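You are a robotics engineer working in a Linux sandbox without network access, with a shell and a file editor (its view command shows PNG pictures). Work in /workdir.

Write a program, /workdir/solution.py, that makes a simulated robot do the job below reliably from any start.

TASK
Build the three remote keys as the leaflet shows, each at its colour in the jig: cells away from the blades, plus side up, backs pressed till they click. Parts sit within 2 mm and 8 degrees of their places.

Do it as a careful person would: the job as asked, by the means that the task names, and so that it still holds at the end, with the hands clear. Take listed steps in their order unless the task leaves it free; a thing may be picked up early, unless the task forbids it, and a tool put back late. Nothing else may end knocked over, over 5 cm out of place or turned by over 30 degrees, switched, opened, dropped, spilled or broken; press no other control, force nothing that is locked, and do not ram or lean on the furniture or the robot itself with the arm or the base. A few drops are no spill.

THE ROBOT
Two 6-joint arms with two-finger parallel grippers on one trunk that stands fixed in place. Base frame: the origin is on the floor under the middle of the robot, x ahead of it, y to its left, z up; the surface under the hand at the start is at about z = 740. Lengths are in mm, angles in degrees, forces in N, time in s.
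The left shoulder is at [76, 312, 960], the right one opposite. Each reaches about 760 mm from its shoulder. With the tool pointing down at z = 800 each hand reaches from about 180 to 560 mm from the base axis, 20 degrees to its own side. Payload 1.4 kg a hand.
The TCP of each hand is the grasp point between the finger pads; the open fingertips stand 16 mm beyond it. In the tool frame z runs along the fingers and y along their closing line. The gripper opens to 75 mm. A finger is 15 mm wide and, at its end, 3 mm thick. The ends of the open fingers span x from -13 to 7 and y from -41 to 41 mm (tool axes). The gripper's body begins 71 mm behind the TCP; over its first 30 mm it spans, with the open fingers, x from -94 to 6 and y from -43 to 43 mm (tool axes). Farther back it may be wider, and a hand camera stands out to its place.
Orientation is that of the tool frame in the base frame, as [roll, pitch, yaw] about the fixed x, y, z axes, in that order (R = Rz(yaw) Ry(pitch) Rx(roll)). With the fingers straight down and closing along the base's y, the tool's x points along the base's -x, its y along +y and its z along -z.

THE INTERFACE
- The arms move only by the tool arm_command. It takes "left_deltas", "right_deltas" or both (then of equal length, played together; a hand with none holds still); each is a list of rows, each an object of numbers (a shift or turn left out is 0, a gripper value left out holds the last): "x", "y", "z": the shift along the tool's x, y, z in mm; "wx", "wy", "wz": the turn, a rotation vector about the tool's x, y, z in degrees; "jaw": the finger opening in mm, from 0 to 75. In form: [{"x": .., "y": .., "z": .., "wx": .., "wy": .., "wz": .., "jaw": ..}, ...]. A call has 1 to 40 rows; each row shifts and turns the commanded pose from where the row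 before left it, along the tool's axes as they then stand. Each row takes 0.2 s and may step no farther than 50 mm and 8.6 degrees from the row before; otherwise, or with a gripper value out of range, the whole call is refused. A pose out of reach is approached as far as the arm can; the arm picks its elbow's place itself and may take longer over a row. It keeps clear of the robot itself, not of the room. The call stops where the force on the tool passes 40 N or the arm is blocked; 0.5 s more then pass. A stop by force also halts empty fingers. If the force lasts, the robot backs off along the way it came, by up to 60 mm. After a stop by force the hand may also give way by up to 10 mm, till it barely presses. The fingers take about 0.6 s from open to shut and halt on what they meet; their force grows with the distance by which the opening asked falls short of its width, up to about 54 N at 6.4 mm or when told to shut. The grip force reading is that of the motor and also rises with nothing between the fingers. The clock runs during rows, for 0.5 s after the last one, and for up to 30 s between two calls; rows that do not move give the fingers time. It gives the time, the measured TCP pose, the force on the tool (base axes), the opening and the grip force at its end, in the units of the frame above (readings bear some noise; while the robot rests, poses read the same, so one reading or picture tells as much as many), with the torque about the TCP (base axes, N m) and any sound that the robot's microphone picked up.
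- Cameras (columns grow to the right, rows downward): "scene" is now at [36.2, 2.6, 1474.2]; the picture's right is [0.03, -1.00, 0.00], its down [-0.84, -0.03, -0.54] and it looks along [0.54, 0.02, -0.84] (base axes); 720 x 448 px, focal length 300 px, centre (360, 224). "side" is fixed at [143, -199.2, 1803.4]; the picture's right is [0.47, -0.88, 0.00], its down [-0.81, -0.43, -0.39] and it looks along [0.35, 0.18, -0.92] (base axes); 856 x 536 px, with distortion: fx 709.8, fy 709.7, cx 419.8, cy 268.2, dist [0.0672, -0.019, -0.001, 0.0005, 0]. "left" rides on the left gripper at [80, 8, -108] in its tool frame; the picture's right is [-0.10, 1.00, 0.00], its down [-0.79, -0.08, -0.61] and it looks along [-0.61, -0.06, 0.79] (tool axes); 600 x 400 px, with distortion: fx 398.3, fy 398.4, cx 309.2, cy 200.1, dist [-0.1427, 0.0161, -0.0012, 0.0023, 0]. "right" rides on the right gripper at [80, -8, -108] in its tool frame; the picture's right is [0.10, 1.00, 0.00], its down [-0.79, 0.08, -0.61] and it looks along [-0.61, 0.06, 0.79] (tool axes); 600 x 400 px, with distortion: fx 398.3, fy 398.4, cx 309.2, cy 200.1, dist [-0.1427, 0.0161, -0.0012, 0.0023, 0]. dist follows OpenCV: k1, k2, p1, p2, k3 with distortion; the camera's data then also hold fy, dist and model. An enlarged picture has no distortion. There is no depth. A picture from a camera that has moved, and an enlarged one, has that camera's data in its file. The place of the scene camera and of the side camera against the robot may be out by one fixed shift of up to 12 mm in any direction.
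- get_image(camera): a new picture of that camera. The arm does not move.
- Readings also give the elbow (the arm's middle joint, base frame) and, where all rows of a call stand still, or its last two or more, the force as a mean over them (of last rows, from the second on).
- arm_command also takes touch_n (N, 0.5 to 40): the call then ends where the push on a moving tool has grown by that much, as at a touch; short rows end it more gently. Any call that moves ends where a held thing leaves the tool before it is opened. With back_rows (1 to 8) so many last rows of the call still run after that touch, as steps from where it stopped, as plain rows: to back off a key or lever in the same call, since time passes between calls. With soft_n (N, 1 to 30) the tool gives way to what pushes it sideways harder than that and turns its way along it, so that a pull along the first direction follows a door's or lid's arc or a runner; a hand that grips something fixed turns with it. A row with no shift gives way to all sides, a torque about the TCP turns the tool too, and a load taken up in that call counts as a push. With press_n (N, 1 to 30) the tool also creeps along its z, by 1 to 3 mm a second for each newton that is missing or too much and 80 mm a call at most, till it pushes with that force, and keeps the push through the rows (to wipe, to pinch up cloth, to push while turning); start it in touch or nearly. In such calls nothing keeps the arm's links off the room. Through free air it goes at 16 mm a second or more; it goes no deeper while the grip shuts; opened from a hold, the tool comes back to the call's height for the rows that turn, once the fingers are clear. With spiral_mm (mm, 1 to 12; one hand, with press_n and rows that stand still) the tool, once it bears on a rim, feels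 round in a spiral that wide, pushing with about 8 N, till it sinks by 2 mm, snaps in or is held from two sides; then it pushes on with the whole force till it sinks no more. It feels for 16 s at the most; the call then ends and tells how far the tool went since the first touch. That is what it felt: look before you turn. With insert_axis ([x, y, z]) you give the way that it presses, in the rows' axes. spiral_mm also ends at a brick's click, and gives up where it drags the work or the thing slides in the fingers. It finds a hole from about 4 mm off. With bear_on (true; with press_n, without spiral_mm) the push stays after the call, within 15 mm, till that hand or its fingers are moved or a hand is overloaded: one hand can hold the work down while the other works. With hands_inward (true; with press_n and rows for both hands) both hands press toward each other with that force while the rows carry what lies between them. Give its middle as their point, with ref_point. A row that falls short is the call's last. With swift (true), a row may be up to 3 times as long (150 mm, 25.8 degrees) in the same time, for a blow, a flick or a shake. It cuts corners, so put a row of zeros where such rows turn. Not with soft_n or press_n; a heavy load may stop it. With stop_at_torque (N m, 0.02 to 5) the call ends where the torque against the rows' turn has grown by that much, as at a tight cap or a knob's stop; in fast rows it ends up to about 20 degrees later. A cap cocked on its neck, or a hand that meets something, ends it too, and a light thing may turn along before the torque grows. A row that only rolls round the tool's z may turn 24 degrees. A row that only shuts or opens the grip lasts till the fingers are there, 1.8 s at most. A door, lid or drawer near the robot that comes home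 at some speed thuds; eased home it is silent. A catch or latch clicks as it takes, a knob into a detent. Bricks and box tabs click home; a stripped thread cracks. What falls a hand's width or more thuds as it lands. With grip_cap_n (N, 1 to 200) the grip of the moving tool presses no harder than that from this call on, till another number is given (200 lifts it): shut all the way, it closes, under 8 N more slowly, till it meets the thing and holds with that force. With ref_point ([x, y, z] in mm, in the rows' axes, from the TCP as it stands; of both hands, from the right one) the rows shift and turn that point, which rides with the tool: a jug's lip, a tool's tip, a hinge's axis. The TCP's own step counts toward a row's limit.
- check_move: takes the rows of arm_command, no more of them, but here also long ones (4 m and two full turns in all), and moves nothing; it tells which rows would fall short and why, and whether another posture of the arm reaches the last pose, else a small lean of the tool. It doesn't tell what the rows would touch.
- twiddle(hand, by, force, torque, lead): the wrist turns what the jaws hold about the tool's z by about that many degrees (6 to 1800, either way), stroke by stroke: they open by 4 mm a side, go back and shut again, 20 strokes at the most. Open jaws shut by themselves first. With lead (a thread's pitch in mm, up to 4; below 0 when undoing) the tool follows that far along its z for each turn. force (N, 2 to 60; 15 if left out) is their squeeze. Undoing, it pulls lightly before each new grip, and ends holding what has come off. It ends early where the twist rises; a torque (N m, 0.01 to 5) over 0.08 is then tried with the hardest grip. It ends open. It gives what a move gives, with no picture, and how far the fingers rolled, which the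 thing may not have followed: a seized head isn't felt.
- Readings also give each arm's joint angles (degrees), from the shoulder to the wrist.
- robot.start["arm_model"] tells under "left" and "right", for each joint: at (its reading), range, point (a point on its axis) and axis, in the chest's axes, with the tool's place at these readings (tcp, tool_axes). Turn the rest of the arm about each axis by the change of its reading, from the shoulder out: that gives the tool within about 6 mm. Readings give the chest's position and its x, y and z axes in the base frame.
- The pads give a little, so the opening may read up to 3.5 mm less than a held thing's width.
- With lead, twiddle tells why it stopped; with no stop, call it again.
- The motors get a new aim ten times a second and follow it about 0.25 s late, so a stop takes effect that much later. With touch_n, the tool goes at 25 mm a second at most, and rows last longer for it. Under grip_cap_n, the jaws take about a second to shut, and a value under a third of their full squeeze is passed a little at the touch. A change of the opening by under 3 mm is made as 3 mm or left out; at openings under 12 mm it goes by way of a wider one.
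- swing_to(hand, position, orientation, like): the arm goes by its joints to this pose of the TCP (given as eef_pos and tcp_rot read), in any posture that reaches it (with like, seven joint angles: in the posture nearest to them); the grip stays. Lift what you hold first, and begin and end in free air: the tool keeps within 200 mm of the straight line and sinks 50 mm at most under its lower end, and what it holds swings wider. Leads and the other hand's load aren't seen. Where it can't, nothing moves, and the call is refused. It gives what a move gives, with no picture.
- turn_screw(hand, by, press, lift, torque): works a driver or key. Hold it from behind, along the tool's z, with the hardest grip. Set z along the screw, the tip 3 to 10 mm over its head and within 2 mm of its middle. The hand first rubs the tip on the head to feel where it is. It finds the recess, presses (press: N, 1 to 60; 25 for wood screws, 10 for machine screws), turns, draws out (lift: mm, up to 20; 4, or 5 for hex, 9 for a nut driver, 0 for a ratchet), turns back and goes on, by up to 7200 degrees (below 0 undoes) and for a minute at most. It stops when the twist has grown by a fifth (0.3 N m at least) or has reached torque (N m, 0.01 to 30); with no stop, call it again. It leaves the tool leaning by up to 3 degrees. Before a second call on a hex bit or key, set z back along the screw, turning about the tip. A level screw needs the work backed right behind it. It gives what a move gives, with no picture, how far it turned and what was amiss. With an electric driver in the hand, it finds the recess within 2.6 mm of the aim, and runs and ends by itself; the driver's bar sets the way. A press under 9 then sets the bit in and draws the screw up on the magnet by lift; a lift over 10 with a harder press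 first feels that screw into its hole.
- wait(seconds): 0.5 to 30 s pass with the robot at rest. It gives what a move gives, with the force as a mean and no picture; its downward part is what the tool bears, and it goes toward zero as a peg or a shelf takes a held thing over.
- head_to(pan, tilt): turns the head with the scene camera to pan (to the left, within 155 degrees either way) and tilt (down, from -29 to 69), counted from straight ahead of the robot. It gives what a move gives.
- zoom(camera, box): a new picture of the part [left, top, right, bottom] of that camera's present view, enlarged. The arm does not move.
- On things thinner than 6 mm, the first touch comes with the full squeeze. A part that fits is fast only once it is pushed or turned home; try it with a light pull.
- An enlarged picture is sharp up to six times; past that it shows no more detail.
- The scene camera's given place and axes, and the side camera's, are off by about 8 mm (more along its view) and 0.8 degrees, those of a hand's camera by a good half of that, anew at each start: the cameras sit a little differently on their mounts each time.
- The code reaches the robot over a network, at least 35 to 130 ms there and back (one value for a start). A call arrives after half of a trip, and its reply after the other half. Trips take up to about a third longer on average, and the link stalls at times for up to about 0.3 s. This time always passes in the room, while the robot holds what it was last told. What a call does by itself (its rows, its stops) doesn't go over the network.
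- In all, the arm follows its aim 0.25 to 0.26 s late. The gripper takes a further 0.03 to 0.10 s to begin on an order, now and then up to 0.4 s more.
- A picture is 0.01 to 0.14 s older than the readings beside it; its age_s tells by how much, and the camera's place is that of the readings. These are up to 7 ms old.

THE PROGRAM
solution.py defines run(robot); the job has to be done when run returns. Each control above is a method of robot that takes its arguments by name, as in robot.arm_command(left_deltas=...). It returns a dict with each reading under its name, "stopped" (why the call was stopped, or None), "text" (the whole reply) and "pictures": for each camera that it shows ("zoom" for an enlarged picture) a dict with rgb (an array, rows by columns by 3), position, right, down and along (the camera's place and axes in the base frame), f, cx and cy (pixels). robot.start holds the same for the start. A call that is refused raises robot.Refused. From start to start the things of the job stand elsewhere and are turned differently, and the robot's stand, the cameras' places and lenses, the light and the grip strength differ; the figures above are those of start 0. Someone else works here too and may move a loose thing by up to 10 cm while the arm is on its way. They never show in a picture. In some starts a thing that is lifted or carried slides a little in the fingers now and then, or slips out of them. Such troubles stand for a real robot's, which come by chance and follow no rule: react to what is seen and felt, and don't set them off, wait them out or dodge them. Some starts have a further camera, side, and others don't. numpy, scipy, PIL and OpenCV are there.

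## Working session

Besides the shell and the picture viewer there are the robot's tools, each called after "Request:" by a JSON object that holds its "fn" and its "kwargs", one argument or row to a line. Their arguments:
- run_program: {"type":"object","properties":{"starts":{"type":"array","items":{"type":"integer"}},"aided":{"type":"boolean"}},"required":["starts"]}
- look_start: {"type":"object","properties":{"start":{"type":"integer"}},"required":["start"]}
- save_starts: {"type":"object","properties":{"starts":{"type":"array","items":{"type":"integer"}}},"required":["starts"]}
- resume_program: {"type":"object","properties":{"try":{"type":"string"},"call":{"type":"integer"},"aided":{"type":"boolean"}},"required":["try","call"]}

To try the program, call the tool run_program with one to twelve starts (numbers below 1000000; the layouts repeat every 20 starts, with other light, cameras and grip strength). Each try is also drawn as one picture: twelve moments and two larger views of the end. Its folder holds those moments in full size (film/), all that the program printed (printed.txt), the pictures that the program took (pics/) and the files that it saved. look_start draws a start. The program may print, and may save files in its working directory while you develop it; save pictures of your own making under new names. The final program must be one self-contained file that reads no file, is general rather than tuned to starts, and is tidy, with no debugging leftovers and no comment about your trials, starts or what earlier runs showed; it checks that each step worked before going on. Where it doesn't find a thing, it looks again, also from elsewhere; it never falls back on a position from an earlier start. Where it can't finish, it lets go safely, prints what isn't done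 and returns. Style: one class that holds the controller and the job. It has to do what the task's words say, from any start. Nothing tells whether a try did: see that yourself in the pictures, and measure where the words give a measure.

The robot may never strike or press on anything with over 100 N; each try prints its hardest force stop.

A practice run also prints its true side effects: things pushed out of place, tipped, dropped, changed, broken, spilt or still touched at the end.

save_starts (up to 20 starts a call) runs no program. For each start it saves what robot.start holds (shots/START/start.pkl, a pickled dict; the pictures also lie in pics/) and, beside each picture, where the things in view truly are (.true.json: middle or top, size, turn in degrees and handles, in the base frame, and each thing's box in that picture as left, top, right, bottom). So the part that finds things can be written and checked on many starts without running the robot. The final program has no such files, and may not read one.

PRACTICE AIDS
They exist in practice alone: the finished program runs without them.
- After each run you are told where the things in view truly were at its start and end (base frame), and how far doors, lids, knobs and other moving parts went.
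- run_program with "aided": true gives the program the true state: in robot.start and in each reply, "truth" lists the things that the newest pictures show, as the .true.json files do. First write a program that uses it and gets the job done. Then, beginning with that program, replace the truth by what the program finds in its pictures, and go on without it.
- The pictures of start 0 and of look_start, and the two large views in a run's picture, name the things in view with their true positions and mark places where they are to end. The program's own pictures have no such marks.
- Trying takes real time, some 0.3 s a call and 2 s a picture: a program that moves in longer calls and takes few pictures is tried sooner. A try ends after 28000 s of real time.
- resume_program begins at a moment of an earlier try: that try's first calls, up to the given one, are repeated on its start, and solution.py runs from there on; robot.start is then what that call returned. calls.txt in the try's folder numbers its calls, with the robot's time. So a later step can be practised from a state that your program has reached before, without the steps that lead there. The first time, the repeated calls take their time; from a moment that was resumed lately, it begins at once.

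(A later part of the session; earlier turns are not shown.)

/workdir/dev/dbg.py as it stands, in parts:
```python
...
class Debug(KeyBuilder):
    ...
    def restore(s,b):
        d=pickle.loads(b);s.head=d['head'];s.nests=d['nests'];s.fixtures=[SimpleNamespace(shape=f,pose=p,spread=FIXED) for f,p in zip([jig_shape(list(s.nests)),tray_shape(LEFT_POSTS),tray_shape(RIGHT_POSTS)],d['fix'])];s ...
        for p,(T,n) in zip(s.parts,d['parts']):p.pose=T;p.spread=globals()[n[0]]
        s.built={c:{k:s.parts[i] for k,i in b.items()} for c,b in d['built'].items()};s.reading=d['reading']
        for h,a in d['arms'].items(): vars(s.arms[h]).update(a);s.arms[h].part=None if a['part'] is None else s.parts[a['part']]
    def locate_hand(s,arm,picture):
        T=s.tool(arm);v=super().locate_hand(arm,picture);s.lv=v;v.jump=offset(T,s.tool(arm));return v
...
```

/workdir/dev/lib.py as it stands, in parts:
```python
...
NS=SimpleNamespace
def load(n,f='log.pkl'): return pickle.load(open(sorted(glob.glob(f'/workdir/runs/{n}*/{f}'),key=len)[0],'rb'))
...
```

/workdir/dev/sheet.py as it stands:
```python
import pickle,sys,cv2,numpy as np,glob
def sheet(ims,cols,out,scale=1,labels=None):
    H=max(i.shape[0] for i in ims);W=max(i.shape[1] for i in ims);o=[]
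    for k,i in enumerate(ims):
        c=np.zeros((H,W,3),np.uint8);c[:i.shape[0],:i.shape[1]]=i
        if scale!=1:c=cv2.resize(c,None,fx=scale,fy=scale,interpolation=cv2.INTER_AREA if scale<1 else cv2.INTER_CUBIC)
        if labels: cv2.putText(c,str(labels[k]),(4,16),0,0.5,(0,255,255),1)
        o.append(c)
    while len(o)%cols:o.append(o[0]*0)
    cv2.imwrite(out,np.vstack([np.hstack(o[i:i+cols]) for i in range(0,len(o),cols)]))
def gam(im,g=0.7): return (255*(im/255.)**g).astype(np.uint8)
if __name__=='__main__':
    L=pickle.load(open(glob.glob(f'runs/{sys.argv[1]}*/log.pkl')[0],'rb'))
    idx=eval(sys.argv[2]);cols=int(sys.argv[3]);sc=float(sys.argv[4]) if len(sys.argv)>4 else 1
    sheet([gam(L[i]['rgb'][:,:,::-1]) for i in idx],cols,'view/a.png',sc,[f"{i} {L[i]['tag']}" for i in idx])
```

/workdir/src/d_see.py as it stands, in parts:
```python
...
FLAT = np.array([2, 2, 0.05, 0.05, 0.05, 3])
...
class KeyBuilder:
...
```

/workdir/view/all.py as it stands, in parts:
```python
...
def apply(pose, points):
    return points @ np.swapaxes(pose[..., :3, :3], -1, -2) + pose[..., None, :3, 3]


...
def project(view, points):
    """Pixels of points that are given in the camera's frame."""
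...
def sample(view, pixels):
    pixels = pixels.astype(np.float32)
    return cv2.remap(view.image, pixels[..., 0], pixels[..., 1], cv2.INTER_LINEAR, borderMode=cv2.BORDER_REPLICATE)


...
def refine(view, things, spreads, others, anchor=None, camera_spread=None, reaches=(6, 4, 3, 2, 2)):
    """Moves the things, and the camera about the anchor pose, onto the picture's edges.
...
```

```bash
cd /workdir && cat src/e_arm.py src/f_move.py src/g_plan.py src/h_job.py
```

```text
    # ------------------------------------------------------------ where a hand truly is

    def new_arm(self, hand):
        """An arm's state. Its bias tells how the true pose differs from the one that is read."""
        aim = np.delete(self.reading[hand + "_joint angles"], 2).astype(float)
        return SimpleNamespace(hand=hand, aim=aim, jaw=self.reading[hand + "_opening"], mount=None, part=None,
                               hold=None, bias=np.zeros(len(BIAS_SIZES)), doubt=np.diag(BIAS_SIZES ** 2),
                               looked_at=None, lag=JOINT_LAG.copy())

    def joints(self, arm):
        """The joint angles, made finer by the reading of the TCP."""
        q = np.delete(self.reading[arm.hand + "_joint angles"], 2).astype(float)
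        pose = forward(arm.hand, q)
        rates = pose[:3, :3] @ jacobian(arm.hand, q)[:3]
        miss = self.reading[arm.hand + "_eef_pos"] - pose[:3, 3]
        return q + rates.T @ np.linalg.solve(rates @ rates.T + 4 * np.eye(3), miss)

    def tool(self, arm, q=None, bias=None):
        """The true pose of the fingers at joint angles q (by default those of now)."""
        q = self.joints(arm) if q is None else q
        zero, stand, wrist, play, sag = np.split(arm.bias if bias is None else bias, [6, 12, 18, 24])
        droop = np.r_[0, sag * np.sin(np.radians(np.cumsum(q[1:4]))), 0, 0]
        return (frame(500, 0, TABLE) @ twist(stand) @ frame(-500, 0, -TABLE)
                @ forward(arm.hand, q + zero + droop) @ twist(wrist + play))

    def gripper(self, arm, pose):
        return SimpleNamespace(shape=gripper_shape(max(self.reading[arm.hand + "_opening"], 0)), pose=pose)

    def find_fingers(self, arm, picture):
        """Measures where the hand's camera sits against the fingers."""
        read = frame(*self.reading[arm.hand + "_eef_pos"], *self.reading[arm.hand + "_tcp_rot"])
        view, fingers = make_view(picture, inv(read) @ camera_pose(picture)), self.gripper(arm, None)
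        draws = twist(self.rng.normal(size=(12000, 6)) * [8, 7, 8, 0, 0, 0])
        if match(view, fingers, [], draws, np.array([8, 8, 8, 0.2, 0.2, 0.2]), 2) > 0.7:
            arm.mount = inv(fingers.pose) @ view.camera

    def locate_hand(self, arm, picture):
        """Fits the hand's camera to the things that it shows, and learns the arm's bias from that."""
        q = self.joints(arm)
        if arm.looked_at is not None:
            keep = np.ones(len(BIAS_SIZES))
            keep[18:24] = 0.9 * np.exp(-norm(q - arm.looked_at) / 40)
            arm.bias = arm.bias * keep
            arm.doubt = arm.doubt * np.outer(keep, keep) + np.diag(BIAS_SIZES ** 2 * (1 - keep ** 2))
        arm.looked_at = q
        tool = self.tool(arm, q)
        rates = np.array([offset(tool, self.tool(arm, q, arm.bias + 0.01 * e)) / 0.01
                          for e in np.eye(len(BIAS_SIZES))]).T
        doubt = rates @ arm.doubt @ rates.T
        spread = np.linalg.cholesky(doubt)
        view = make_view(picture, tool @ arm.mount)
        around = [thing for thing in self.things() if thing is not arm.part]

        def blockers():
            now = view.camera @ inv(arm.mount)
            held = [SimpleNamespace(shape=arm.part.shape, pose=now @ arm.hold)] if arm.part else []
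            return [self.gripper(arm, now)] + held

        def attempt(start):
            view.camera = start @ arm.mount
            copies = [SimpleNamespace(**vars(thing)) for thing in around]
            marks = [copy for copy, edges in zip(copies, seen) if len(edges) > 8]
            others = copies + blockers()
            information = refine(view, marks, [mark.spread / 4 for mark in marks], others, start, spread,
                                 (8, 5, 3, 2, 2))
            shares, counts = np.array([agreement(view, mark, others) for mark in marks]).T
            return shares @ counts, counts.sum(), information, view.camera

        seen = [seen_edges(view, thing, around + blockers()) if thing.spread is not FREE else [] for thing in around]
        view.located = False
        if max(map(len, seen)) < 20:
            return view
        tries = [attempt(tool)]
        if tries[0][0] < 0.7 * tries[0][1]:
            edges = np.vstack([np.c_[apply(thing.pose, e[:, :3]), e[:, 3:6] @ thing.pose[:3, :3].T, e[:, 6:9],
                                     0 * e[:, 9], e[:, 10]] for thing, e in zip(around, seen) if len(e)])
            draws = np.zeros((1, 6))
            for scale, level in ((1.3, 8), (0.3, 4)):
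                draws = np.resize(draws, (6000, 6)) + scale * self.rng.normal(size=(6000, 6)) @ spread.T
                draws = draws[best_guesses(view, edges, inv(tool @ twist(draws) @ arm.mount), level, 4, 150)]
            tries += [attempt(tool @ twist(draw)) for draw in draws]
        hits, count, information, camera = max(tries, key=lambda result: result[0])
        view.located, view.share = hits > max(0.4 * count, 20), (hits / max(count, 1), count, len(tries))
        if view.located:
            gain = arm.doubt @ rates.T
            for _ in range(3):
                arm.bias = arm.bias + gain @ np.linalg.solve(doubt, offset(self.tool(arm, q), camera @ inv(arm.mount)))
            arm.doubt = arm.doubt - gain @ information @ inv(np.eye(6) + doubt @ information) @ gain.T
        view.camera = self.tool(arm, q) @ arm.mount
        return view

    def look(self, arm, *parts):
        """Takes a picture with the hand's camera: finds the hand, its hold and the given parts in it."""
        picture = self.robot.get_image(camera=arm.hand)["pictures"][arm.hand]
        if arm.part:
            self.check_hold(arm, picture)
        view = self.locate_hand(arm, picture)
        if arm.part:
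            arm.part.pose = self.tool(arm) @ arm.hold
        view.others = self.things() + [self.gripper(arm, self.tool(arm))]
        for part in parts:
            if not self.track(view, part, view.others):
                part.pose = None
                raise Trouble(f"a {part.kind} is not where it was")
        return view

    def check_hold(self, arm, picture):
        """Measures how the part sits in the fingers."""
        view, fingers = make_view(picture, arm.mount), [self.gripper(arm, np.eye(4))]
        held = SimpleNamespace(shape=arm.part.shape, pose=arm.hold)
        spread = HELD / 2 if arm.part.kind == "cell" else HELD
        refine(view, [held], [spread], fingers)
        share = agreement(view, held, fingers)[0]
        if share < 0.7:
            poses = arm.hold @ twist(self.rng.normal(size=(5000, 6)) * HELD * 2)
            share = match(view, held, fingers, poses, spread, 3)
        view.share = share
        self.held_view = view, held, fingers
        if share < 0.4:
            raise Trouble(f"a {arm.part.kind} has left the fingers")
        arm.hold = held.pose

    def calibrate(self, arm):
        """Shows the fingers to the hand's camera against the jig, and finds the hand for the first time."""
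        m = MIRROR[arm.hand]
        for shift in (0, -20, 20, -40):
            x, y, _, _ = self.jig.pose @ [shift - 100, -50 * m, 0, 1]
            self.travel(arm, pointing_down(x, y, JIG_TOP + 100, 15 * m, 15), 70)
            picture = self.robot.get_image(camera=arm.hand)["pictures"][arm.hand]
            self.find_fingers(arm, picture)
            if arm.mount is not None and self.locate_hand(arm, picture).located:
                return
        raise Trouble(f"the {arm.hand} hand's camera can't be placed")

    # ------------------------------------------------------------ moving

    def solve(self, arm, goal):
        """Joint angles that put the fingers truly at the goal, or None."""
        q = inverse(arm.hand, goal @ frame(z=-25))
        q = inverse(arm.hand, goal) if q is None else q
        for _ in range(3):
            if q is not None:
                q = inverse(arm.hand, goal @ inv(self.tool(arm, q)) @ forward(arm.hand, q))
        return q

    def send(self, arm, path, jaw=None, **options):
        """Leads the arm's aim through the given joint angles, a row for each."""
        rows = []
        for q in path:
            q = arm.aim if q is None else np.clip(q, JOINT_RANGE[:, 0] + [1, 1, 17, 1, 1, 1], JOINT_RANGE[:, 1] - 1)
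            step = offset(forward(arm.hand, arm.aim), forward(arm.hand, q))
            count = int(max(norm(step[:3]) / 45, norm(step[3:]) / 8)) + 1
            stages = [twist(step * i / count) for i in range(count + 1)]
            rows += [dict(zip(("x", "y", "z", "wx", "wy", "wz"), offset(a, b).round(6).tolist()))
                     for a, b in zip(stages, stages[1:])]
            arm.aim = q
        if jaw is not None:
            rows[0]["jaw"] = arm.jaw = float(np.clip(jaw, 0, 75))
        for first in range(0, len(rows), 40):
            self.reading = self.robot.arm_command(**{arm.hand + "_deltas": rows[first:first + 40]}, **options)
            if self.reading["stopped"]:
                raise Trouble(self.reading["stopped"])

    def glide(self, arm, goals, pace=20, jaw=None):
        """Moves through the poses without dipping between them, at so many mm a row."""
        path, start = [], self.joints(arm)
        for goal in goals:
            end = self.solve(arm, goal)
            if end is None:
                raise Trouble("a pose is out of reach")
            first, last = forward(arm.hand, start), forward(arm.hand, end)
            count = int(max(norm((last - first)[:3, 3]) / pace, abs(end - start).max() / 5)) + 1
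            lead = arm.lag.mean(0) + np.clip((end - start) / JOINT_STEP, -1, 1) * (arm.lag[1] - arm.lag[0]) / 2
            for share in np.arange(1, count + 1) / count:
                q = start + share * (end - start)
                pose = forward(arm.hand, q)
                level = inverse(arm.hand, frame(z=first[2, 3] + share * (last - first)[2, 3] - pose[2, 3]) @ pose)
                path.append((q if level is None else level) + lead)
            start = end
        self.send(arm, path, jaw)

    def rise(self, arm):
        """Lifts the hand to the height at which it clears everything on the table."""
        tool = self.tool(arm)
        if (tool @ TIP)[2] < CARRY_HEIGHT - 8:
            stages = [frame(z=9) @ tool, above(frame(z=9) @ tool)]
            self.glide(arm, [stage for stage in stages if self.solve(arm, stage) is not None]
                       or [above(tool @ frame(z=-30))], 6)

    def travel(self, arm, goal, jaw=None):
        for other in self.arms.values():
            if other is not arm:
                self.park(other)
        self.rise(arm)
        self.glide(arm, [goal], 20 if arm.part else 35, jaw)

    def park(self, arm):
        m = MIRROR[arm.hand]
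        goal = pointing_down(250, -420 * m, 960, -30 * m)
        if norm(offset(self.tool(arm), goal)) > 40:
            self.rise(arm)
            self.glide(arm, [goal], 40)

    def set_jaw(self, arm, opening):
        self.send(arm, [None] * 3, opening)

    def servo(self, arm, goal, tolerance, point=TIP, calls=20):
        """Works the joints against their friction till a point of the tool is as it would be at the goal.

        The tolerance is given along and about the room's axes. Returns the number of moves made.
        """
        def error(pose):
            turn = Rotation.from_matrix(goal[:3, :3] @ pose[:3, :3].T).as_rotvec(degrees=True)
            return np.r_[((goal - pose) @ point)[:3], turn] / tolerance

        moved = np.ones(6, bool)
        for call in range(calls):
            q, aim = self.joints(arm), arm.aim
            miss = error(self.tool(arm, q))
            if abs(miss).max() < 1:
                return call
            rates = np.array([(miss - error(self.tool(arm, q + 0.01 * e))) / 0.01 for e in np.eye(6)]).T
            free = np.ones(6)
            for j in (1, 2, 4, 5, 3, 0):
                used = rates * free
                way = np.linalg.solve(used.T @ used + 0.01 * np.eye(6), used.T @ miss)
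                free[j] = abs(way[j]) > JOINT_STEP[j] * self.rng.uniform(0.3, 0.7)
            sign = np.sign(way) * free
            lead = np.where(sign > 0, arm.lag[1], arm.lag[0]) + way
            lead = np.where(~moved & (sign * (aim - q - lead) > -0.1), aim - q + sign * 0.15, lead)
            middle, half = arm.lag.mean(0), np.maximum(arm.lag[1] - arm.lag[0], 0) / 2
            lead = np.where(free, lead, np.clip(aim - q, middle - 0.7 * half, middle + 0.7 * half))
            self.send(arm, [q + lead])
            now = self.joints(arm)
            moved = sign * (now - q) > 0.4 * JOINT_STEP
            for j in np.flatnonzero(moved):
                side = int(sign[j] > 0)
                arm.lag[side, j] += 0.3 * np.clip(q[j] + lead[j] - now[j] - arm.lag[side, j], -0.5, 0.5)
            arm.lag = np.clip(arm.lag, JOINT_LAG - 0.6, JOINT_LAG + 0.6)
        return calls

    def push(self, arm, force, point=TIP, rows=3):
        """Leads the aim on so far that a point of the tool presses with this force on what it touches."""
        q = self.joints(arm)
        tool = self.tool(arm, q)
        rates = np.array([((self.tool(arm, q + 0.01 * e) - tool) @ point)[:3] for e in np.eye(6)]) / np.radians(10)
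        lead = np.degrees(rates @ force / JOINT_STIFFNESS)
        goal = q + arm.lag.mean(0) + lead
        self.send(arm, np.linspace(arm.aim, goal, rows + 1)[1:])

    # ------------------------------------------------------------ choosing a grasp

    def strain(self, arm, tool):
        """How awkward a pose and the way down to it are for the arm; infinite if out of reach."""
        joints = [self.solve(arm, tool)]
        joints.append(None if joints[0] is None else self.solve(arm, above(frame(z=10) @ tool)))
        if joints[1] is None:
            return np.inf
        elbow = min(q[2] for q in joints)
        room = min(np.minimum(q - JOINT_RANGE[:, 0], JOINT_RANGE[:, 1] - q).min() for q in joints)
        if elbow < 30 or room < 8:
            return np.inf
        return (180 - slope(tool) + 0.1 * abs(joints[0][5]) + max(65 - elbow, 0) ** 2 / 30 + max(20 - room, 0))

    def crowding(self, tool, opening, skip=None):
        """How near the hand comes to anything at this pose; infinite if it would run into it."""
        points = [(x, sign * (opening / 2 + y), z) for z, rear, thickness in ((16, -5, 2.7), (9, -12, 4), (0, -20, 5.5))
                  for x in np.linspace(rear, 5.8, 4) for y in (0, thickness) for sign in (1, -1)]
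        points += [(x, y, z) for x, z in ((97, -95), (110, -115)) for y in (-28, -14, 0, 14, 28)]
        points = apply(frame(z=2.5) @ tool, np.array(points))
        gap = min([points[:, 2].min() - TABLE]
                  + [-depth_inside(thing, points).max() for thing in self.things() if thing is not skip])
        return np.inf if gap < 0.3 else 15 * max(2.3 - gap, 0)

    def grasps(self, part):
        """Ways to grip the part: the tool's pose against it, the width and the opening before."""
        x, top, depth, widths = GRIPS[part.kind]
        lean = slope(part.pose)
        depth += 2 * (part.kind == "cell" and lean > 15)
        for turn, width in widths.items():
            if abs((part.pose @ frame(yaw=turn))[2, 1]) < (0.2 if part.kind == "cell" else 0.45):
                for tilt in np.arange(-5 * round(lean / 5) - 5, 48 + lean, 5):
                    along, angle = np.clip(tilt / 10, -2.5, 2.5), np.radians(abs(tilt))
                    bite = max((depth - (5.2 - abs(along)) * np.sin(angle)) / max(np.cos(angle), 0.7), 1.5)
                    pose = pointing_down(x, 0, top, turn, tilt) @ frame(-along, 0, bite - TIP[2])
                    yield SimpleNamespace(pose=pose, width=width, opening=min(width + (5 if part.kind == "board" else 9), 75))

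    def plan(self, part, seat):
        """The best arm and grasp for the part, and by what turn it goes on to its seat, if it can."""
        turns = {"cell": range(0, 360, 15), "back": (0, 180)}.get(part.kind, (0,))
        options = []
        for grasp in self.grasps(part):
            tool = part.pose @ grasp.pose
            for arm in self.arms.values():
                if inverse(arm.hand, tool @ frame(z=-25)) is not None or inverse(arm.hand, tool) is not None:
                    cost = self.strain(arm, tool) + 15 * (grasp.width > 60) + 20 * abs(tool[2, 1])
                    options.append((cost, arm, grasp))
        best = np.inf, None, None, None
        for cost, arm, grasp in sorted(options, key=lambda option: option[0]):
            if cost < best[0]:
                cost += self.crowding(part.pose @ grasp.pose, grasp.opening, part)
            if cost < best[0]:
                ways = [(70, None)]
                if part.kind != "cell" or part.spread is FLAT:
                    ways += [(1.5 * self.strain(arm, seat @ frame(yaw=turn) @ grasp.pose), turn) for turn in turns]
                extra, turn = min(ways, key=lambda way: way[0])
                if cost + extra < best[0]:
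                    best = cost + extra, arm, grasp, turn
        return best

    # ------------------------------------------------------------ handling the parts

    def pick(self, part, seat):
        """Picks the part up. Returns the arm, and the turn by which it can go straight to its seat."""
        for _ in range(4):
            _, arm, grasp, turn = self.plan(part, seat)
            if arm is None:
                raise Trouble(f"a {part.kind} lies out of reach")
            self.travel(arm, above(frame(z=5) @ part.pose @ grasp.pose), max(grasp.opening, 45))
            before = part.pose
            self.look(arm, part)
            if norm(offset(before, part.pose)) < 12:
                break
        self.glide(arm, [frame(z=15) @ part.pose @ grasp.pose], 10, grasp.opening)
        self.look(arm, part)
        side = min((grasp.opening - grasp.width) / 4, 1.2)
        self.servo(arm, frame(z=8) @ part.pose @ grasp.pose, [1.5, 1.5, 2, 2, 2, 2])
        self.look(arm, part)
        if norm(offset(before, part.pose)) > 20:
            raise Trouble(f"a {part.kind} has moved")
        for slack in (1, 1.3, 1.6):
            if not self.servo(arm, part.pose @ grasp.pose, slack * np.array([side, side, 0.6, 1.2, 2, 2]), calls=12):
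                break
            self.look(arm, part)
        tool = self.tool(arm)
        self.set_jaw(arm, grasp.width - 3)
        middle = inv(tool) @ part.pose @ [GRIPS[part.kind][0], 0, 0, 1]
        arm.part, arm.hold = part, frame(y=-middle[1]) @ inv(tool) @ part.pose
        self.rise(arm)
        self.look(arm)
        return arm, turn

    def bring(self, arm, goal, tolerance, rounds=3, calls=15):
        """Moves the held part to the goal, till a new picture finds it there."""
        for i in range(rounds):
            if not self.servo(arm, goal @ inv(arm.hold), (1 + 0.2 * i) * np.array(tolerance), arm.hold[:, 3], calls):
                return True
            self.look(arm)
        return False

    def let_go(self, arm, gap):
        part, arm.part = arm.part, None
        part.pose, part.spread = self.tool(arm) @ arm.hold, FREE
        self.set_jaw(arm, arm.jaw + 3 + gap)
        self.rise(arm)

    def set_down(self, arm, seat):
        """Lays the held part flat on a free place in front of the jig, to be gripped anew."""
        part, options = arm.part, []
        others = [other for other in self.parts if other is not part and other.pose is not None]
        for y in np.arange(-150, 151, 50):
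            spot = (self.jig.pose @ [-160 if part.kind == "shell" else -135, y - self.jig.pose[1, 3], 0, 1])[:2]
            if all(norm(spot - other.pose[:2, 3]) > 95 for other in others):
                for turn in range(-180, 180, 15):
                    wrong = {"cell": 0, "back": 90 - abs(abs(turn) - 90)}.get(part.kind, abs(turn))
                    flat = frame(*spot, TABLE, yaw=heading(seat) + turn) @ inv(arm.hold)
                    for lean in (0, -12, 12, -24, 24):
                        tool = flat @ frame(z=16, pitch=lean) @ frame(z=-16)
                        options.append((0.3 * wrong + 2 * abs(lean) + 0.1 * abs(y - 0.5 * seat[1, 3]), tool))
        best = np.inf, None
        for cost, tool in sorted(options, key=lambda option: option[0]):
            cost += 0.5 * self.strain(arm, tool) if cost < best[0] else 0
            cost += self.crowding(frame(z=5) @ tool, arm.jaw, part) if cost < best[0] else 0
            best = min(best, (cost, tool), key=lambda option: option[0])
        if best[1] is None:
            raise Trouble("there is no place to set a part down")
        goal = best[1] @ arm.hold
        self.travel(arm, above(frame(z=10) @ best[1]))
        for height, tolerance in ((12, [4, 4, 3, 3, 3, 4]), (0, [4, 4, 0.8, 1.5, 1.5, 4])):
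            self.look(arm)
            tool = goal @ inv(arm.hold)
            rim = np.array(outline(*part.shape.size[:3], 0, "white"))[:, :3]
            tips = np.array([(x, y * arm.jaw / 2, 16) for x in (-5.2, 5.2) for y in (-1, 1)])
            lowest = np.vstack([apply(goal, rim), apply(tool, tips)])[:, 2].min()
            self.servo(arm, frame(z=TABLE + height - lowest) @ tool, tolerance, arm.hold[:, 3], 6)
        self.let_go(arm, 8)
        self.look(arm, part)

    def seat_of(self, kind, colour):
        """The pose that a part has in the finished key."""
        built = self.built[colour]
        if kind == "shell":
            return self.nests[colour]
        if kind == "cell":
            return built["board"].pose @ frame(HOLDER_X, 0, BOARD_TOP)
        return built["shell"].pose @ frame(z=SHELL_FLOOR if kind == "board" else SHELL_RIM - BACK_LIP)

    def fetch(self, part, colour):
        """Gets the part into a hand that can take it to its seat, and takes it above that."""
        for _ in range(4):
            seat = self.seat_of(part.kind, colour)
            arm, turn = self.pick(part, seat)
            if turn is not None:
                self.travel(arm, above(frame(z=10) @ seat @ frame(yaw=turn) @ inv(arm.hold), CARRY_HEIGHT + 5))
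                return arm, turn
            self.set_down(arm, seat)
        raise Trouble(f"no grasp takes a {part.kind} to its place")

    def insert(self, arm, colour, turn):
        part = arm.part
        mouth, end, play, gap = {"shell": (3.1, 0.5, 0.7, 6), "board": (5, 0.3, 0.4, 1.5),
                                 "cell": (3.6, 3.3, 0.3, 3), "back": (1.8, 0.5, 0.3, 6)}[part.kind]

        def goal(height):
            return frame(z=height) @ self.seat_of(part.kind, colour) @ frame(yaw=turn)

        self.look(arm)
        self.glide(arm, [goal(mouth + 12) @ inv(arm.hold)], 10)
        self.look(arm)
        angles = [3, 3, 10] if part.kind == "cell" else [1.5, 1.2, 1.3 * play]
        self.bring(arm, goal(mouth + 2), [play, play, 1.2, *angles])
        self.bring(arm, goal(end), [play, play, 0.6, *angles], 2, 10)
        self.let_go(arm, gap)
        self.look(arm, part)
        self.built[colour][part.kind] = part

    def prepare(self):
        self.built = {colour: {} for colour in COLOURS}
        self.reading = self.robot.head_to(pan=0, tilt=57)
        self.survey(self.parts)
        for hand in ("right", "left"):
            self.calibrate(self.arms[hand])
```

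```bash
cd /workdir && cat dev/dbg.py dev/mk.py dev/m1.py dev/ov.py dev/lib.py dev/t3.py; ls; ls runs 2>/dev/null
```

```text
import pickle,os,time,traceback
np.set_printoptions(precision=1,suppress=True,linewidth=200)
def p6(T): return np.r_[T[:3,3],Rotation.from_matrix(T[:3,:3]).as_euler('xyz',degrees=True)]
def fm(v): return '['+' '.join('%.1f'%x for x in v)+']'
def draw(im,view,things,others,sc=1):
    for t in things:
        e=seen_edges(view,t,others)
        if not len(e):continue
        u,n=project_edges(view,inv(view.camera)@t.pose,e);gp,s=edge_gaps(view,u,n,e,2)
        for a,b,k in zip((u+.5)*sc-.5,n,(abs(gp)<.8)&(s>3)):
            d=b[::-1]*[1,-1]*1.3;cv2.line(im,tuple(((a-d)*16).astype(int)),tuple(((a+d)*16).astype(int)),(0,255,255) if k else (255,0,255),1,cv2.LINE_AA,4)
class Spy:
    def __init__(s,r): s.r=r;s.start=r.start;s.Refused=r.Refused;s.n=0;s.pic=None;s.truth=None;s.calls=[];s.f=open('log.txt','w');s.depth=0
    def log(s,*a): print(s.n,' '*s.depth,*a,file=s.f,flush=True)
    def __getattr__(s,name):
        def f(**k):
            s.n+=1;r=getattr(s.r,name)(**k)
            if r.get('pictures'): s.pic=list(r['pictures'].values())[0];s.truth=r.get('truth')
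            if 'time' in r and 'left_eef_pos' in r: s.calls.append((s.n,{a:b for a,b in r.items() if a not in('pictures','truth')},{h:a.aim.copy() for h,a in s.k.arms.items()}))
            if r.get('stopped'): s.log('STOPPED',r['stopped'])
            for l in r['text'].split('\n'):
                if any(w in l.lower() for w in('sound','click','thud','heard')): s.log('SOUND',l,[a for a in r if 'left' not in a and 'right' not in a])
            return r
        return f
class Debug(KeyBuilder):
    def __init__(s,robot):
        super().__init__(Spy(robot));s.robot.k=s;s.log=s.robot.log;s.looks={};s.states={}
    def state(s):
        return pickle.dumps(dict(head=s.head,fix=[f.pose for f in s.fixtures],nests=s.nests,parts=[(p.pose,[n for n in('FIXED','FLAT','FREE','LEANING') if globals()[n] is p.spread]) for p in s.parts],
          built={c:{k:s.ix(p) for k,p in b.items()} for c,b in s.built.items()},arms={h:{**vars(a),'part':s.ix(a.part)} for h,a in s.arms.items()},reading={a:b for a,b in s.reading.items() if a not in('pictures','truth','text','arm_model')}))
    def ix(s,p): return None if p is None else [q is p for q in s.parts].index(True)
    def restore(s,b):
        d=pickle.loads(b);s.head=d['head'];s.nests=d['nests'];s.fixtures=[SimpleNamespace(shape=f,pose=p,spread=FIXED) for f,p in zip([jig_shape(list(s.nests)),tray_shape(LEFT_POSTS),tray_shape(RIGHT_POSTS)],d['fix'])];s.jig=s.fixtures[0]
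        for p,(T,n) in zip(s.parts,d['parts']):p.pose=T;p.spread=globals()[n[0]]
        s.built={c:{k:s.parts[i] for k,i in b.items()} for c,b in d['built'].items()};s.reading=d['reading']
        for h,a in d['arms'].items(): vars(s.arms[h]).update(a);s.arms[h].part=None if a['part'] is None else s.parts[a['part']]
    def locate_hand(s,arm,picture):
        T=s.tool(arm);v=super().locate_hand(arm,picture);s.lv=v;v.jump=offset(T,s.tool(arm));return v
    def look(s,arm,*parts,**k):
        st=s.state();s.lv=None;s.held_view=None;n=s.robot.n+1
        try: return super().look(arm,*parts,**k)
        finally:
            p=s.robot.pic;v=s.lv;im=cv2.resize((255*(p['rgb'][:,:,::-1]/255.)**.7).astype(np.uint8),None,fx=1.5,fy=1.5,interpolation=cv2.INTER_CUBIC);o='look '+arm.hand[0]
            s.looks[n]=dict(state=st,hand=arm.hand,parts=[s.ix(q) for q in parts],cam={a:b for a,b in p.items() if a!='rgb'},q=s.joints(arm),tool=s.tool(arm),share=getattr(v,'share',None),truth=s.robot.truth)
            cv2.imwrite(f'r{n:04d}.png',p['rgb'][:,:,::-1])
            if v is not None:
                ot=s.things()+[s.gripper(arm,s.tool(arm))];draw(im,v,[t for t in s.things() if t is not arm.part],ot,1.5)
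                o+=' cam %.2f/%d/%d'%getattr(v,'share',(0,0,0))+' jump %.1f %.1f'%(norm(v.jump[:3]),norm(v.jump[3:]))
            if s.held_view:
                hv,h,f=s.held_view;draw(im,hv,[h],f,1.5);o+=' held %.2f '%hv.share+fm(p6(frame(pitch=180)@h.pose))+(' at '+fm(p6(arm.part.pose)) if arm.part and arm.part.pose is not None else '')
            for q in parts: o+=f' {q.kind} '+('LOST' if q.pose is None else '%.2f '%agreement(v,q,ot)[0]+fm(p6(q.pose))+('F' if q.spread is FLAT else ''))
            s.log(o);cv2.imwrite(f'o{n:04d}.jpg',im,[1,88])
    def servo(s,arm,goal,tolerance,point=TIP,*a,**k):
        n=super().servo(arm,goal,tolerance,point,*a,**k);T=s.tool(arm)
        s.log('servo',n,'left',fm(np.r_[((T-goal)@point)[:3],Rotation.from_matrix(T[:3,:3]@goal[:3,:3].T).as_rotvec(degrees=True)]),'F',fm(s.reading[arm.hand+'_ft_force']));return n
    def set_jaw(s,arm,o):
        super().set_jaw(arm,o);s.log('jaw %.1f'%o,s.reading[arm.hand+'_opening'],s.reading[arm.hand+'_gripper_force'])
    def plan(s,part,seat):
        t=time.time();r=super().plan(part,seat)
        if r[1]: T=part.pose@r[2].pose;s.log('plan %.0f'%r[0],r[1].hand,'turn',r[3],'tool',fm(p6(T@frame(pitch=180))),'w',r[2].width,'%.1fs'%(time.time()-t))
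        return r
    def finish(s):
        pickle.dump(dict(looks=s.looks,states=s.states,calls=s.robot.calls),open('dbg.pkl','wb'))
def _wrap(name):
    def f(s,*a,**k):
        if s.jig is not None: s.states.setdefault(s.robot.n,s.state())
        s.log(name.upper(),*[getattr(x,'hand',None) or (f'{x.kind}{s.ix(x)}' if hasattr(x,'kind') else x if isinstance(x,(str,int)) else '') for x in a]);s.robot.depth+=1
        try: return getattr(KeyBuilder,name)(s,*a,**k)
        except Trouble as e: s.log('TROUBLE',name,e);raise
        finally:
            s.robot.depth-=1
            if s.jig is not None: s.states[s.robot.n]=s.state()
    setattr(Debug,name,f)
for _n in('pick','set_down','insert','survey','calibrate','press','nudge','fit_part','recover','let_go','turn_over','drag'):
    if hasattr(KeyBuilder,_n):_wrap(_n)
def run(robot):
    k=Debug(robot)
    try: main(k)
    except Exception: print(traceback.format_exc()[-700:]);k.log(traceback.format_exc())
    finally: k.finish()
# usage: mk.py MAIN [RUN CALL]  -> builds solution.py with the debugging harness (and a saved state)
import sys,glob,pickle,base64,zlib
s=''.join(open(f).read() for f in sorted(glob.glob('/workdir/src/[a-y]_*.py')))+open('/workdir/dev/dbg.py').read()+open(f'/workdir/dev/{sys.argv[1]}.py').read()
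if len(sys.argv)>2:
    d=pickle.load(open(glob.glob(f'/workdir/runs/{sys.argv[2]}*/dbg.pkl')[0],'rb'))['states'][int(sys.argv[3])]
    s+=f'\nimport base64,zlib\nSTATE=zlib.decompress(base64.b64decode({base64.b64encode(zlib.compress(d))!r}))\n'
compile(s,'s','exec');open('/workdir/solution.py','w').write(s)
def main(k):
    k.prepare()
    for i in (1,3,9,7):
        arm,turn=k.fetch(k.parts[i],'white');k.insert(arm,'white',turn)
import sys,glob,cv2
from sheet import *
r=sorted(glob.glob(f'/workdir/runs/{sys.argv[1]}*'),key=len)[0];N=eval(sys.argv[2]);cols=int(sys.argv[3]) if len(sys.argv)>3 else 3;mode=sys.argv[4] if len(sys.argv)>4 else 'o'
def get(n):
    if mode=='r':return gam(cv2.resize(cv2.imread(f'{r}/r{n:04d}.png'),None,fx=1.5,fy=1.5,interpolation=cv2.INTER_CUBIC))[30:390,230:690]
    im=cv2.imread(f'{r}/o{n:04d}.jpg');return im[30:390,230:690] if mode=='o' else cv2.resize(im,(600,400),interpolation=cv2.INTER_AREA)
sheet([get(n) for n in N],cols,'/workdir/view/a.png',1,list(N))
import sys,glob,pickle,time,json
sys.path.insert(0,'/workdir/dev')
from sheet import sheet,gam
_s=''.join(open(_f).read() for _f in sorted(glob.glob('/workdir/src/[a-y]_*.py')));open('/workdir/view/all.py','w').write(_s);exec(compile(_s,'/workdir/view/all.py','exec'))
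np.set_printoptions(precision=2,suppress=True,linewidth=170)
NS=SimpleNamespace
def load(n,f='log.pkl'): return pickle.load(open(sorted(glob.glob(f'/workdir/runs/{n}*/{f}'),key=len)[0],'rb'))
def overlay(view,things,others=None,sc=1,box=None,g=.7):
    im=gam(np.clip(view.image[:,:,::-1],0,255),g);o=np.zeros(2)
    if box is not None:
        box=[int(max(b,0)) for b in box];im=im[box[1]:box[3],box[0]:box[2]];o=np.array(box[:2])
    im=cv2.resize(im,None,fx=sc,fy=sc,interpolation=cv2.INTER_CUBIC)
    for t in things:
        e=seen_edges(view,t,things if others is None else others)
        if not len(e):continue
        u,n=project_edges(view,inv(view.camera)@t.pose,e);gp,s=edge_gaps(view,u,n,e,2)
        for a,b,k in zip((u-o+.5)*sc-.5,n,(abs(gp)<.8)&(s>3)):
            d=b[::-1]*[1,-1]*(1+sc*.7);cv2.line(im,tuple(((a-d)*16).astype(int)),tuple(((a+d)*16).astype(int)),(0,255,255) if k else (255,0,255),1,cv2.LINE_AA,4)
    return im
def around(view,t,r,sc,things=None,others=None):
    u=project(view,apply(inv(view.camera)@t.pose,np.array([[0,0,4.]])))[0];return overlay(view,[t] if things is None else things,others,sc,[u[0]-r,u[1]-r,u[0]+r,u[1]+r])
def p6(T): return np.r_[T[:3,3],Rotation.from_matrix(T[:3,:3]).as_euler('xyz',degrees=True)]
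from lib import *
class Stub:
    def __init__(s,L): s.L=L;s.i=0;s.start={**L[0]['read'],'pictures':{'scene':L[0]}}
    def zoom(s,**k): s.i+=1;return {'pictures':{'zoom':s.L[s.i]}}
NM={'shell':'key shell','board':'circuit board','cell':'coin cell','back':'key back'}
def mid(p): return (p.pose@[20*(p.kind=='shell'),0,p.shape.size[3]/2,1])[:3]
if __name__=='__main__':
  for r in sys.argv[1:]:
    L=load('0[01][09]*start'+r);k=KeyBuilder(Stub(L));t0=time.time();v=k.head_view();ok=k.find_fixtures(v);t1=time.time()
    print(r,ok,np.array([agreement(v,f,[])[0] for f in k.fixtures]),p6(k.jig.pose)[[0,1,5]],[offset(k.jig.pose,f.pose)[[0,1,5]] for f in k.fixtures[1:]],list(k.nests))
    Q=[k.find(v,p,k.things()) for p in k.parts];P=[p for p in k.parts if p.pose is not None]
    A=np.array([mid(p) for p in P]);tr=L[0]['truth'];d0=np.mean([t['centre'] for t in tr if t['name']=='circuit board'],0)-A[3:6].mean(0)
    B=[min([t for t in tr if t['name']==NM[p.kind]],key=lambda t:norm(t['centre']-a-d0)) for p,a in zip(P,A)];C=np.array([b['centre'] for b in B])
    M=cv2.estimateAffinePartial2D(A[:,:2].copy(),C[:,:2].copy(),ransacReprojThreshold=2)[0];E=np.c_[A[:,:2]@M[:,:2].T+M[:,2],A[:,2]]-C
    print('  t %.1f %.1f'%(t1-t0,time.time()-t1),'q',np.array(Q),'shift',d0[:2],'scale %.4f'%np.hypot(*M[:,0]))
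    for p,e,b in zip(P,E,B):
        if norm(e)>1.3 or abs(slope(p.pose)-b['tilt'])>2: print('    ',p.kind,p.tint,e,'%.0f'%slope(p.pose),b['tilt'],p.spread is FLAT)
    k.robot=None;pickle.dump({n:getattr(k,n) for n in('fixtures','parts','head','jig','nests')},open(f'view/world{r}.pkl','wb'))
  cv2.imwrite('view/a.png',overlay(v,k.things(),box=[600,100,2500,720]))
dev
pics
runs
shots
solution.py
src
start0
view
002_start12
003_start1
004_start1
005_start1
006_start1
007_start1
008_start1
009_start5
009_start6
010_start10
010_start11
010_start12
010_start19
010_start3
010_start7
011_start1
012_start5
012_start6
013_start15
```

```bash
cd /workdir && cat runs/013_start15/log.txt; cd dev && python3 ov.py 013 "[n for n in sorted(int(f[-8:-4]) for f in glob.glob(r+'/o0*.jpg'))][-6:]" 3 o
```

```text
1  SURVEY 
11  CALIBRATE right
13  CALIBRATE left
16  PICK shell1 
16   plan 24 left turn 0 tool [456.2 205.7 774.4 0.0 -5.0 -5.8] w 38 0.0s
18   look l cam 0.93/632/2 jump 5.5 0.7 shell 0.97 [453.7 206.0 755.0 0.0 -0.0 -5.8]F
20   look l cam 0.88/566/1 jump 2.0 0.3 shell 0.94 [453.6 205.9 755.0 0.0 -0.0 -5.8]F
22   servo 2 left [-0.4 -0.6 1.0 -0.2 -0.3 -0.1] F [-3.5 -0.2 1.5]
23   look l cam 0.88/536/1 jump 0.3 0.2 shell 0.93 [453.6 205.9 755.0 0.0 -0.0 -5.8]F
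29   servo 6 left [0.5 1.0 -0.3 -0.0 -0.4 -0.1] F [-1.0 0.0 0.4]
30   look l cam 0.88/498/1 jump 1.0 0.2 shell 0.92 [453.6 205.8 755.0 0.0 -0.0 -5.8]F
32   servo 2 left [-0.7 0.9 -0.1 0.0 0.1 0.1] F [-3.9 0.8 0.9]
33   look l cam 0.88/500/1 jump 0.8 0.1 shell 0.92 [453.6 205.8 755.0 0.0 -0.0 -5.8]F
33   servo 0 left [-0.3 1.6 0.2 0.1 0.0 0.0] F [-3.9 0.8 0.9]
34   jaw 35.0 37.2 21.2
36   look l cam 0.90/473/1 jump 1.4 0.1 held 0.90 [-3.5 0.1 -19.5 1.0 4.9 -0.3] at [451.2 208.0 788.7 1.0 -0.2 -6.0]
37  INSERT left white 0
38   look l cam 0.86/316/1 jump 2.7 0.5 held 0.81 [-3.3 0.1 -19.8 1.1 4.7 -0.2] at [463.1 29.5 792.9 0.6 0.0 0.1]
40   look l cam 0.84/298/1 jump 1.2 0.3 held 0.89 [-3.4 0.1 -19.6 1.1 4.9 -0.2] at [464.0 28.2 766.7 0.4 0.3 0.1]
45   servo 5 left [-0.3 0.0 -0.6 0.1 0.0 -0.1] F [-0.3 -0.1 0.3]
46   look l cam 0.84/288/1 jump 0.5 0.1 held 0.90 [-3.4 0.1 -19.4 0.9 5.7 -0.2] at [466.7 28.1 756.2 -0.1 1.0 0.4]
46   servo 0 left [-0.7 -0.0 -0.9 -0.1 1.0 0.0] F [-0.3 -0.1 0.3]
49   servo 3 left [-0.2 0.3 0.4 -0.4 0.0 0.1] F [3.6 -3.7 -0.1]
50   look l cam 0.76/284/1 jump 1.1 0.2 held 0.84 [-3.4 0.1 -19.5 1.1 5.6 -0.2] at [467.0 28.6 751.7 -0.1 -0.1 0.3]
51   servo 1 left [-0.2 0.5 -0.2 -0.6 0.3 0.1] F [6.3 -3.6 -1.2]
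52   look l cam 0.81/283/1 jump 0.3 0.0 held 0.84 [-3.4 0.1 -19.5 1.0 5.6 -0.2] at [467.1 28.4 752.1 -0.6 0.3 0.6]
52   LET_GO left 6
53    jaw 44.0 44.2 0.2
55   look l cam 0.82/336/1 jump 1.1 0.3 shell 0.97 [466.8 28.5 752.0 0.0 0.0 0.5]F
55  PICK board3 
55   plan 43 right turn 0 tool [434.3 -280.9 774.9 0.0 -0.0 -74.6] w 24.8 0.4s
58   look r cam 0.83/302/2 jump 4.6 1.7 board 0.88 [448.9 -280.8 755.0 0.0 -0.0 0.4]F
60   look r cam 0.86/292/1 jump 0.3 0.3 board 0.79 [449.1 -280.9 755.0 0.0 -0.0 0.3]F
62   servo 2 left [-0.2 -0.1 0.0 0.1 -0.2 -0.1] F [-4.2 -0.4 1.2]
63   look r cam 0.77/287/1 jump 0.1 0.1 board 0.64 [449.2 -280.9 755.0 0.0 -0.0 0.4]F
65   servo 2 left [-0.0 -0.1 -0.4 -0.2 0.0 0.3] F [-0.4 -1.5 4.2]
66   look r cam 0.72/285/1 jump 0.1 0.1 board LOST
66   TROUBLE pick a board is not where it was
66  Traceback (most recent call last):
  File "solution.py", line 1178, in run
    try: main(k)
         ~~~~^^^
  File "solution.py", line 1184, in main
    arm,turn=k.fetch(k.parts[i],'white');k.insert(arm,'white',turn)
             ~~~~~~~^^^^^^^^^^^^^^^^^^^^
  File "solution.py", line 1068, in fetch
    arm, turn = self.pick(part, seat)
                ~~~~~~~~~^^^^^^^^^^^^
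  File "solution.py", line 1168, in f
    try: return getattr(KeyBuilder,name)(s,*a,**k)
                ~~~~~~~~~~~~~~~~~~~~~~~~^^^^^^^^^^
  File "solution.py", line 1000, in pick
    self.look(arm, part)
    ~~~~~~~~~^^^^^^^^^^^
  File "solution.py", line 1141, in look
    try: return super().look(arm,*parts,**k)
                ~~~~~~~~~~~~^^^^^^^^^^^^^^^^
  File "solution.py", line 770, in look
    raise Trouble(f"a {part.kind} is not where it was")
<run_path>.Trouble: a board is not where it was
```

View /workdir/view/a.png

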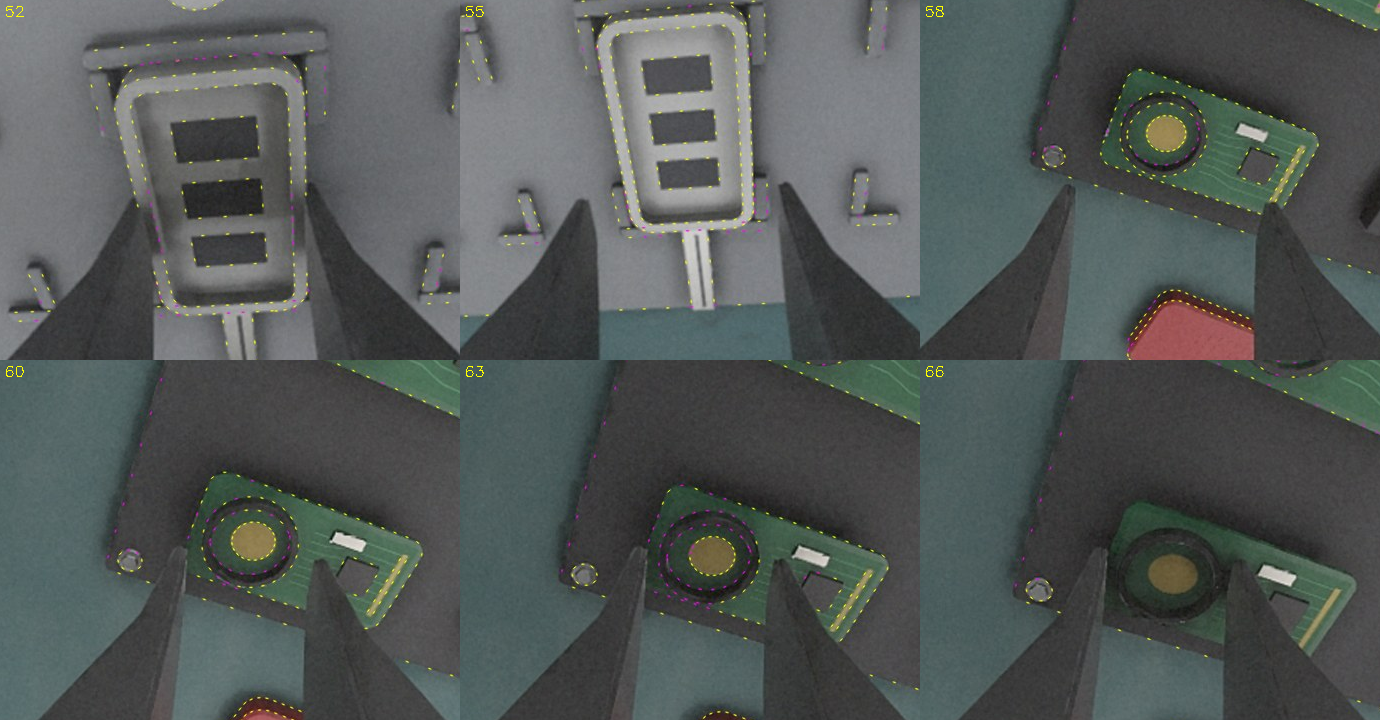

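```bash
cd /workdir && export OMP_NUM_THREADS=1 && cat > dev/rl.py <<'E'
# replay helpers: rebuild the state at a look of a run
from lib import *
exec(open('/workdir/dev/dbg.py').read().split('def _wrap')[0].replace("open('log.txt','w')","open('/dev/null','w')"))
np.set_printoptions(precision=2,suppress=True,linewidth=170)
_c={}
def rundir(r): return sorted(glob.glob(f'/workdir/runs/{r}*'),key=len)[0]
def dbg(r):
    if r not in _c:_c[r]=pickle.load(open(rundir(r)+'/dbg.pkl','rb'))
    return _c[r]
def at(r,n):
    L=dbg(r)['looks'][n];d=pickle.loads(L['state']);pic={**L['cam'],'rgb':cv2.imread(f'{rundir(r)}/r{n:04d}.png')[:,:,::-1]}
    k=KeyBuilder(NS(start=d['reading'],get_image=lambda camera:{'pictures':{camera:pic}}));Debug.restore(k,L['state'])
    return k,k.arms[L['hand']],pic,[k.parts[i] for i in L['parts']]
def topdown(view,pose,z,w,h,s=12):
    x,y=np.meshgrid(np.arange(-w,w,1/s),np.arange(h,-h,-1/s));return np.clip(sample(view,project(view,apply(inv(view.camera)@pose,np.stack([x,y,0*x+z],-1))))[:,:,::-1],0,255)
E
cd dev && cat > x.py <<'E'
from rl import *
ims=[]
for n in (58,63):
    k,arm,pic,P=at('013',n);v=k.locate_hand(arm,pic);refine(v,P,[FLAT],[])
    for z in (4.6,5.2):
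        im=gam(topdown(v,P[0].pose,z,34,18,10),.7).copy()
        for x in range(-30,31,5): cv2.line(im,(340+x*10,0),(340+x*10,360),(90,90,90),1)
        for y in range(-15,16,5): cv2.line(im,(0,180-y*10),(680,180-y*10),(90,90,90),1)
        ims.append(im)
sheet(ims,2,'/workdir/view/a.png',1)
E
python3 x.py
```

```text
(no output)
```

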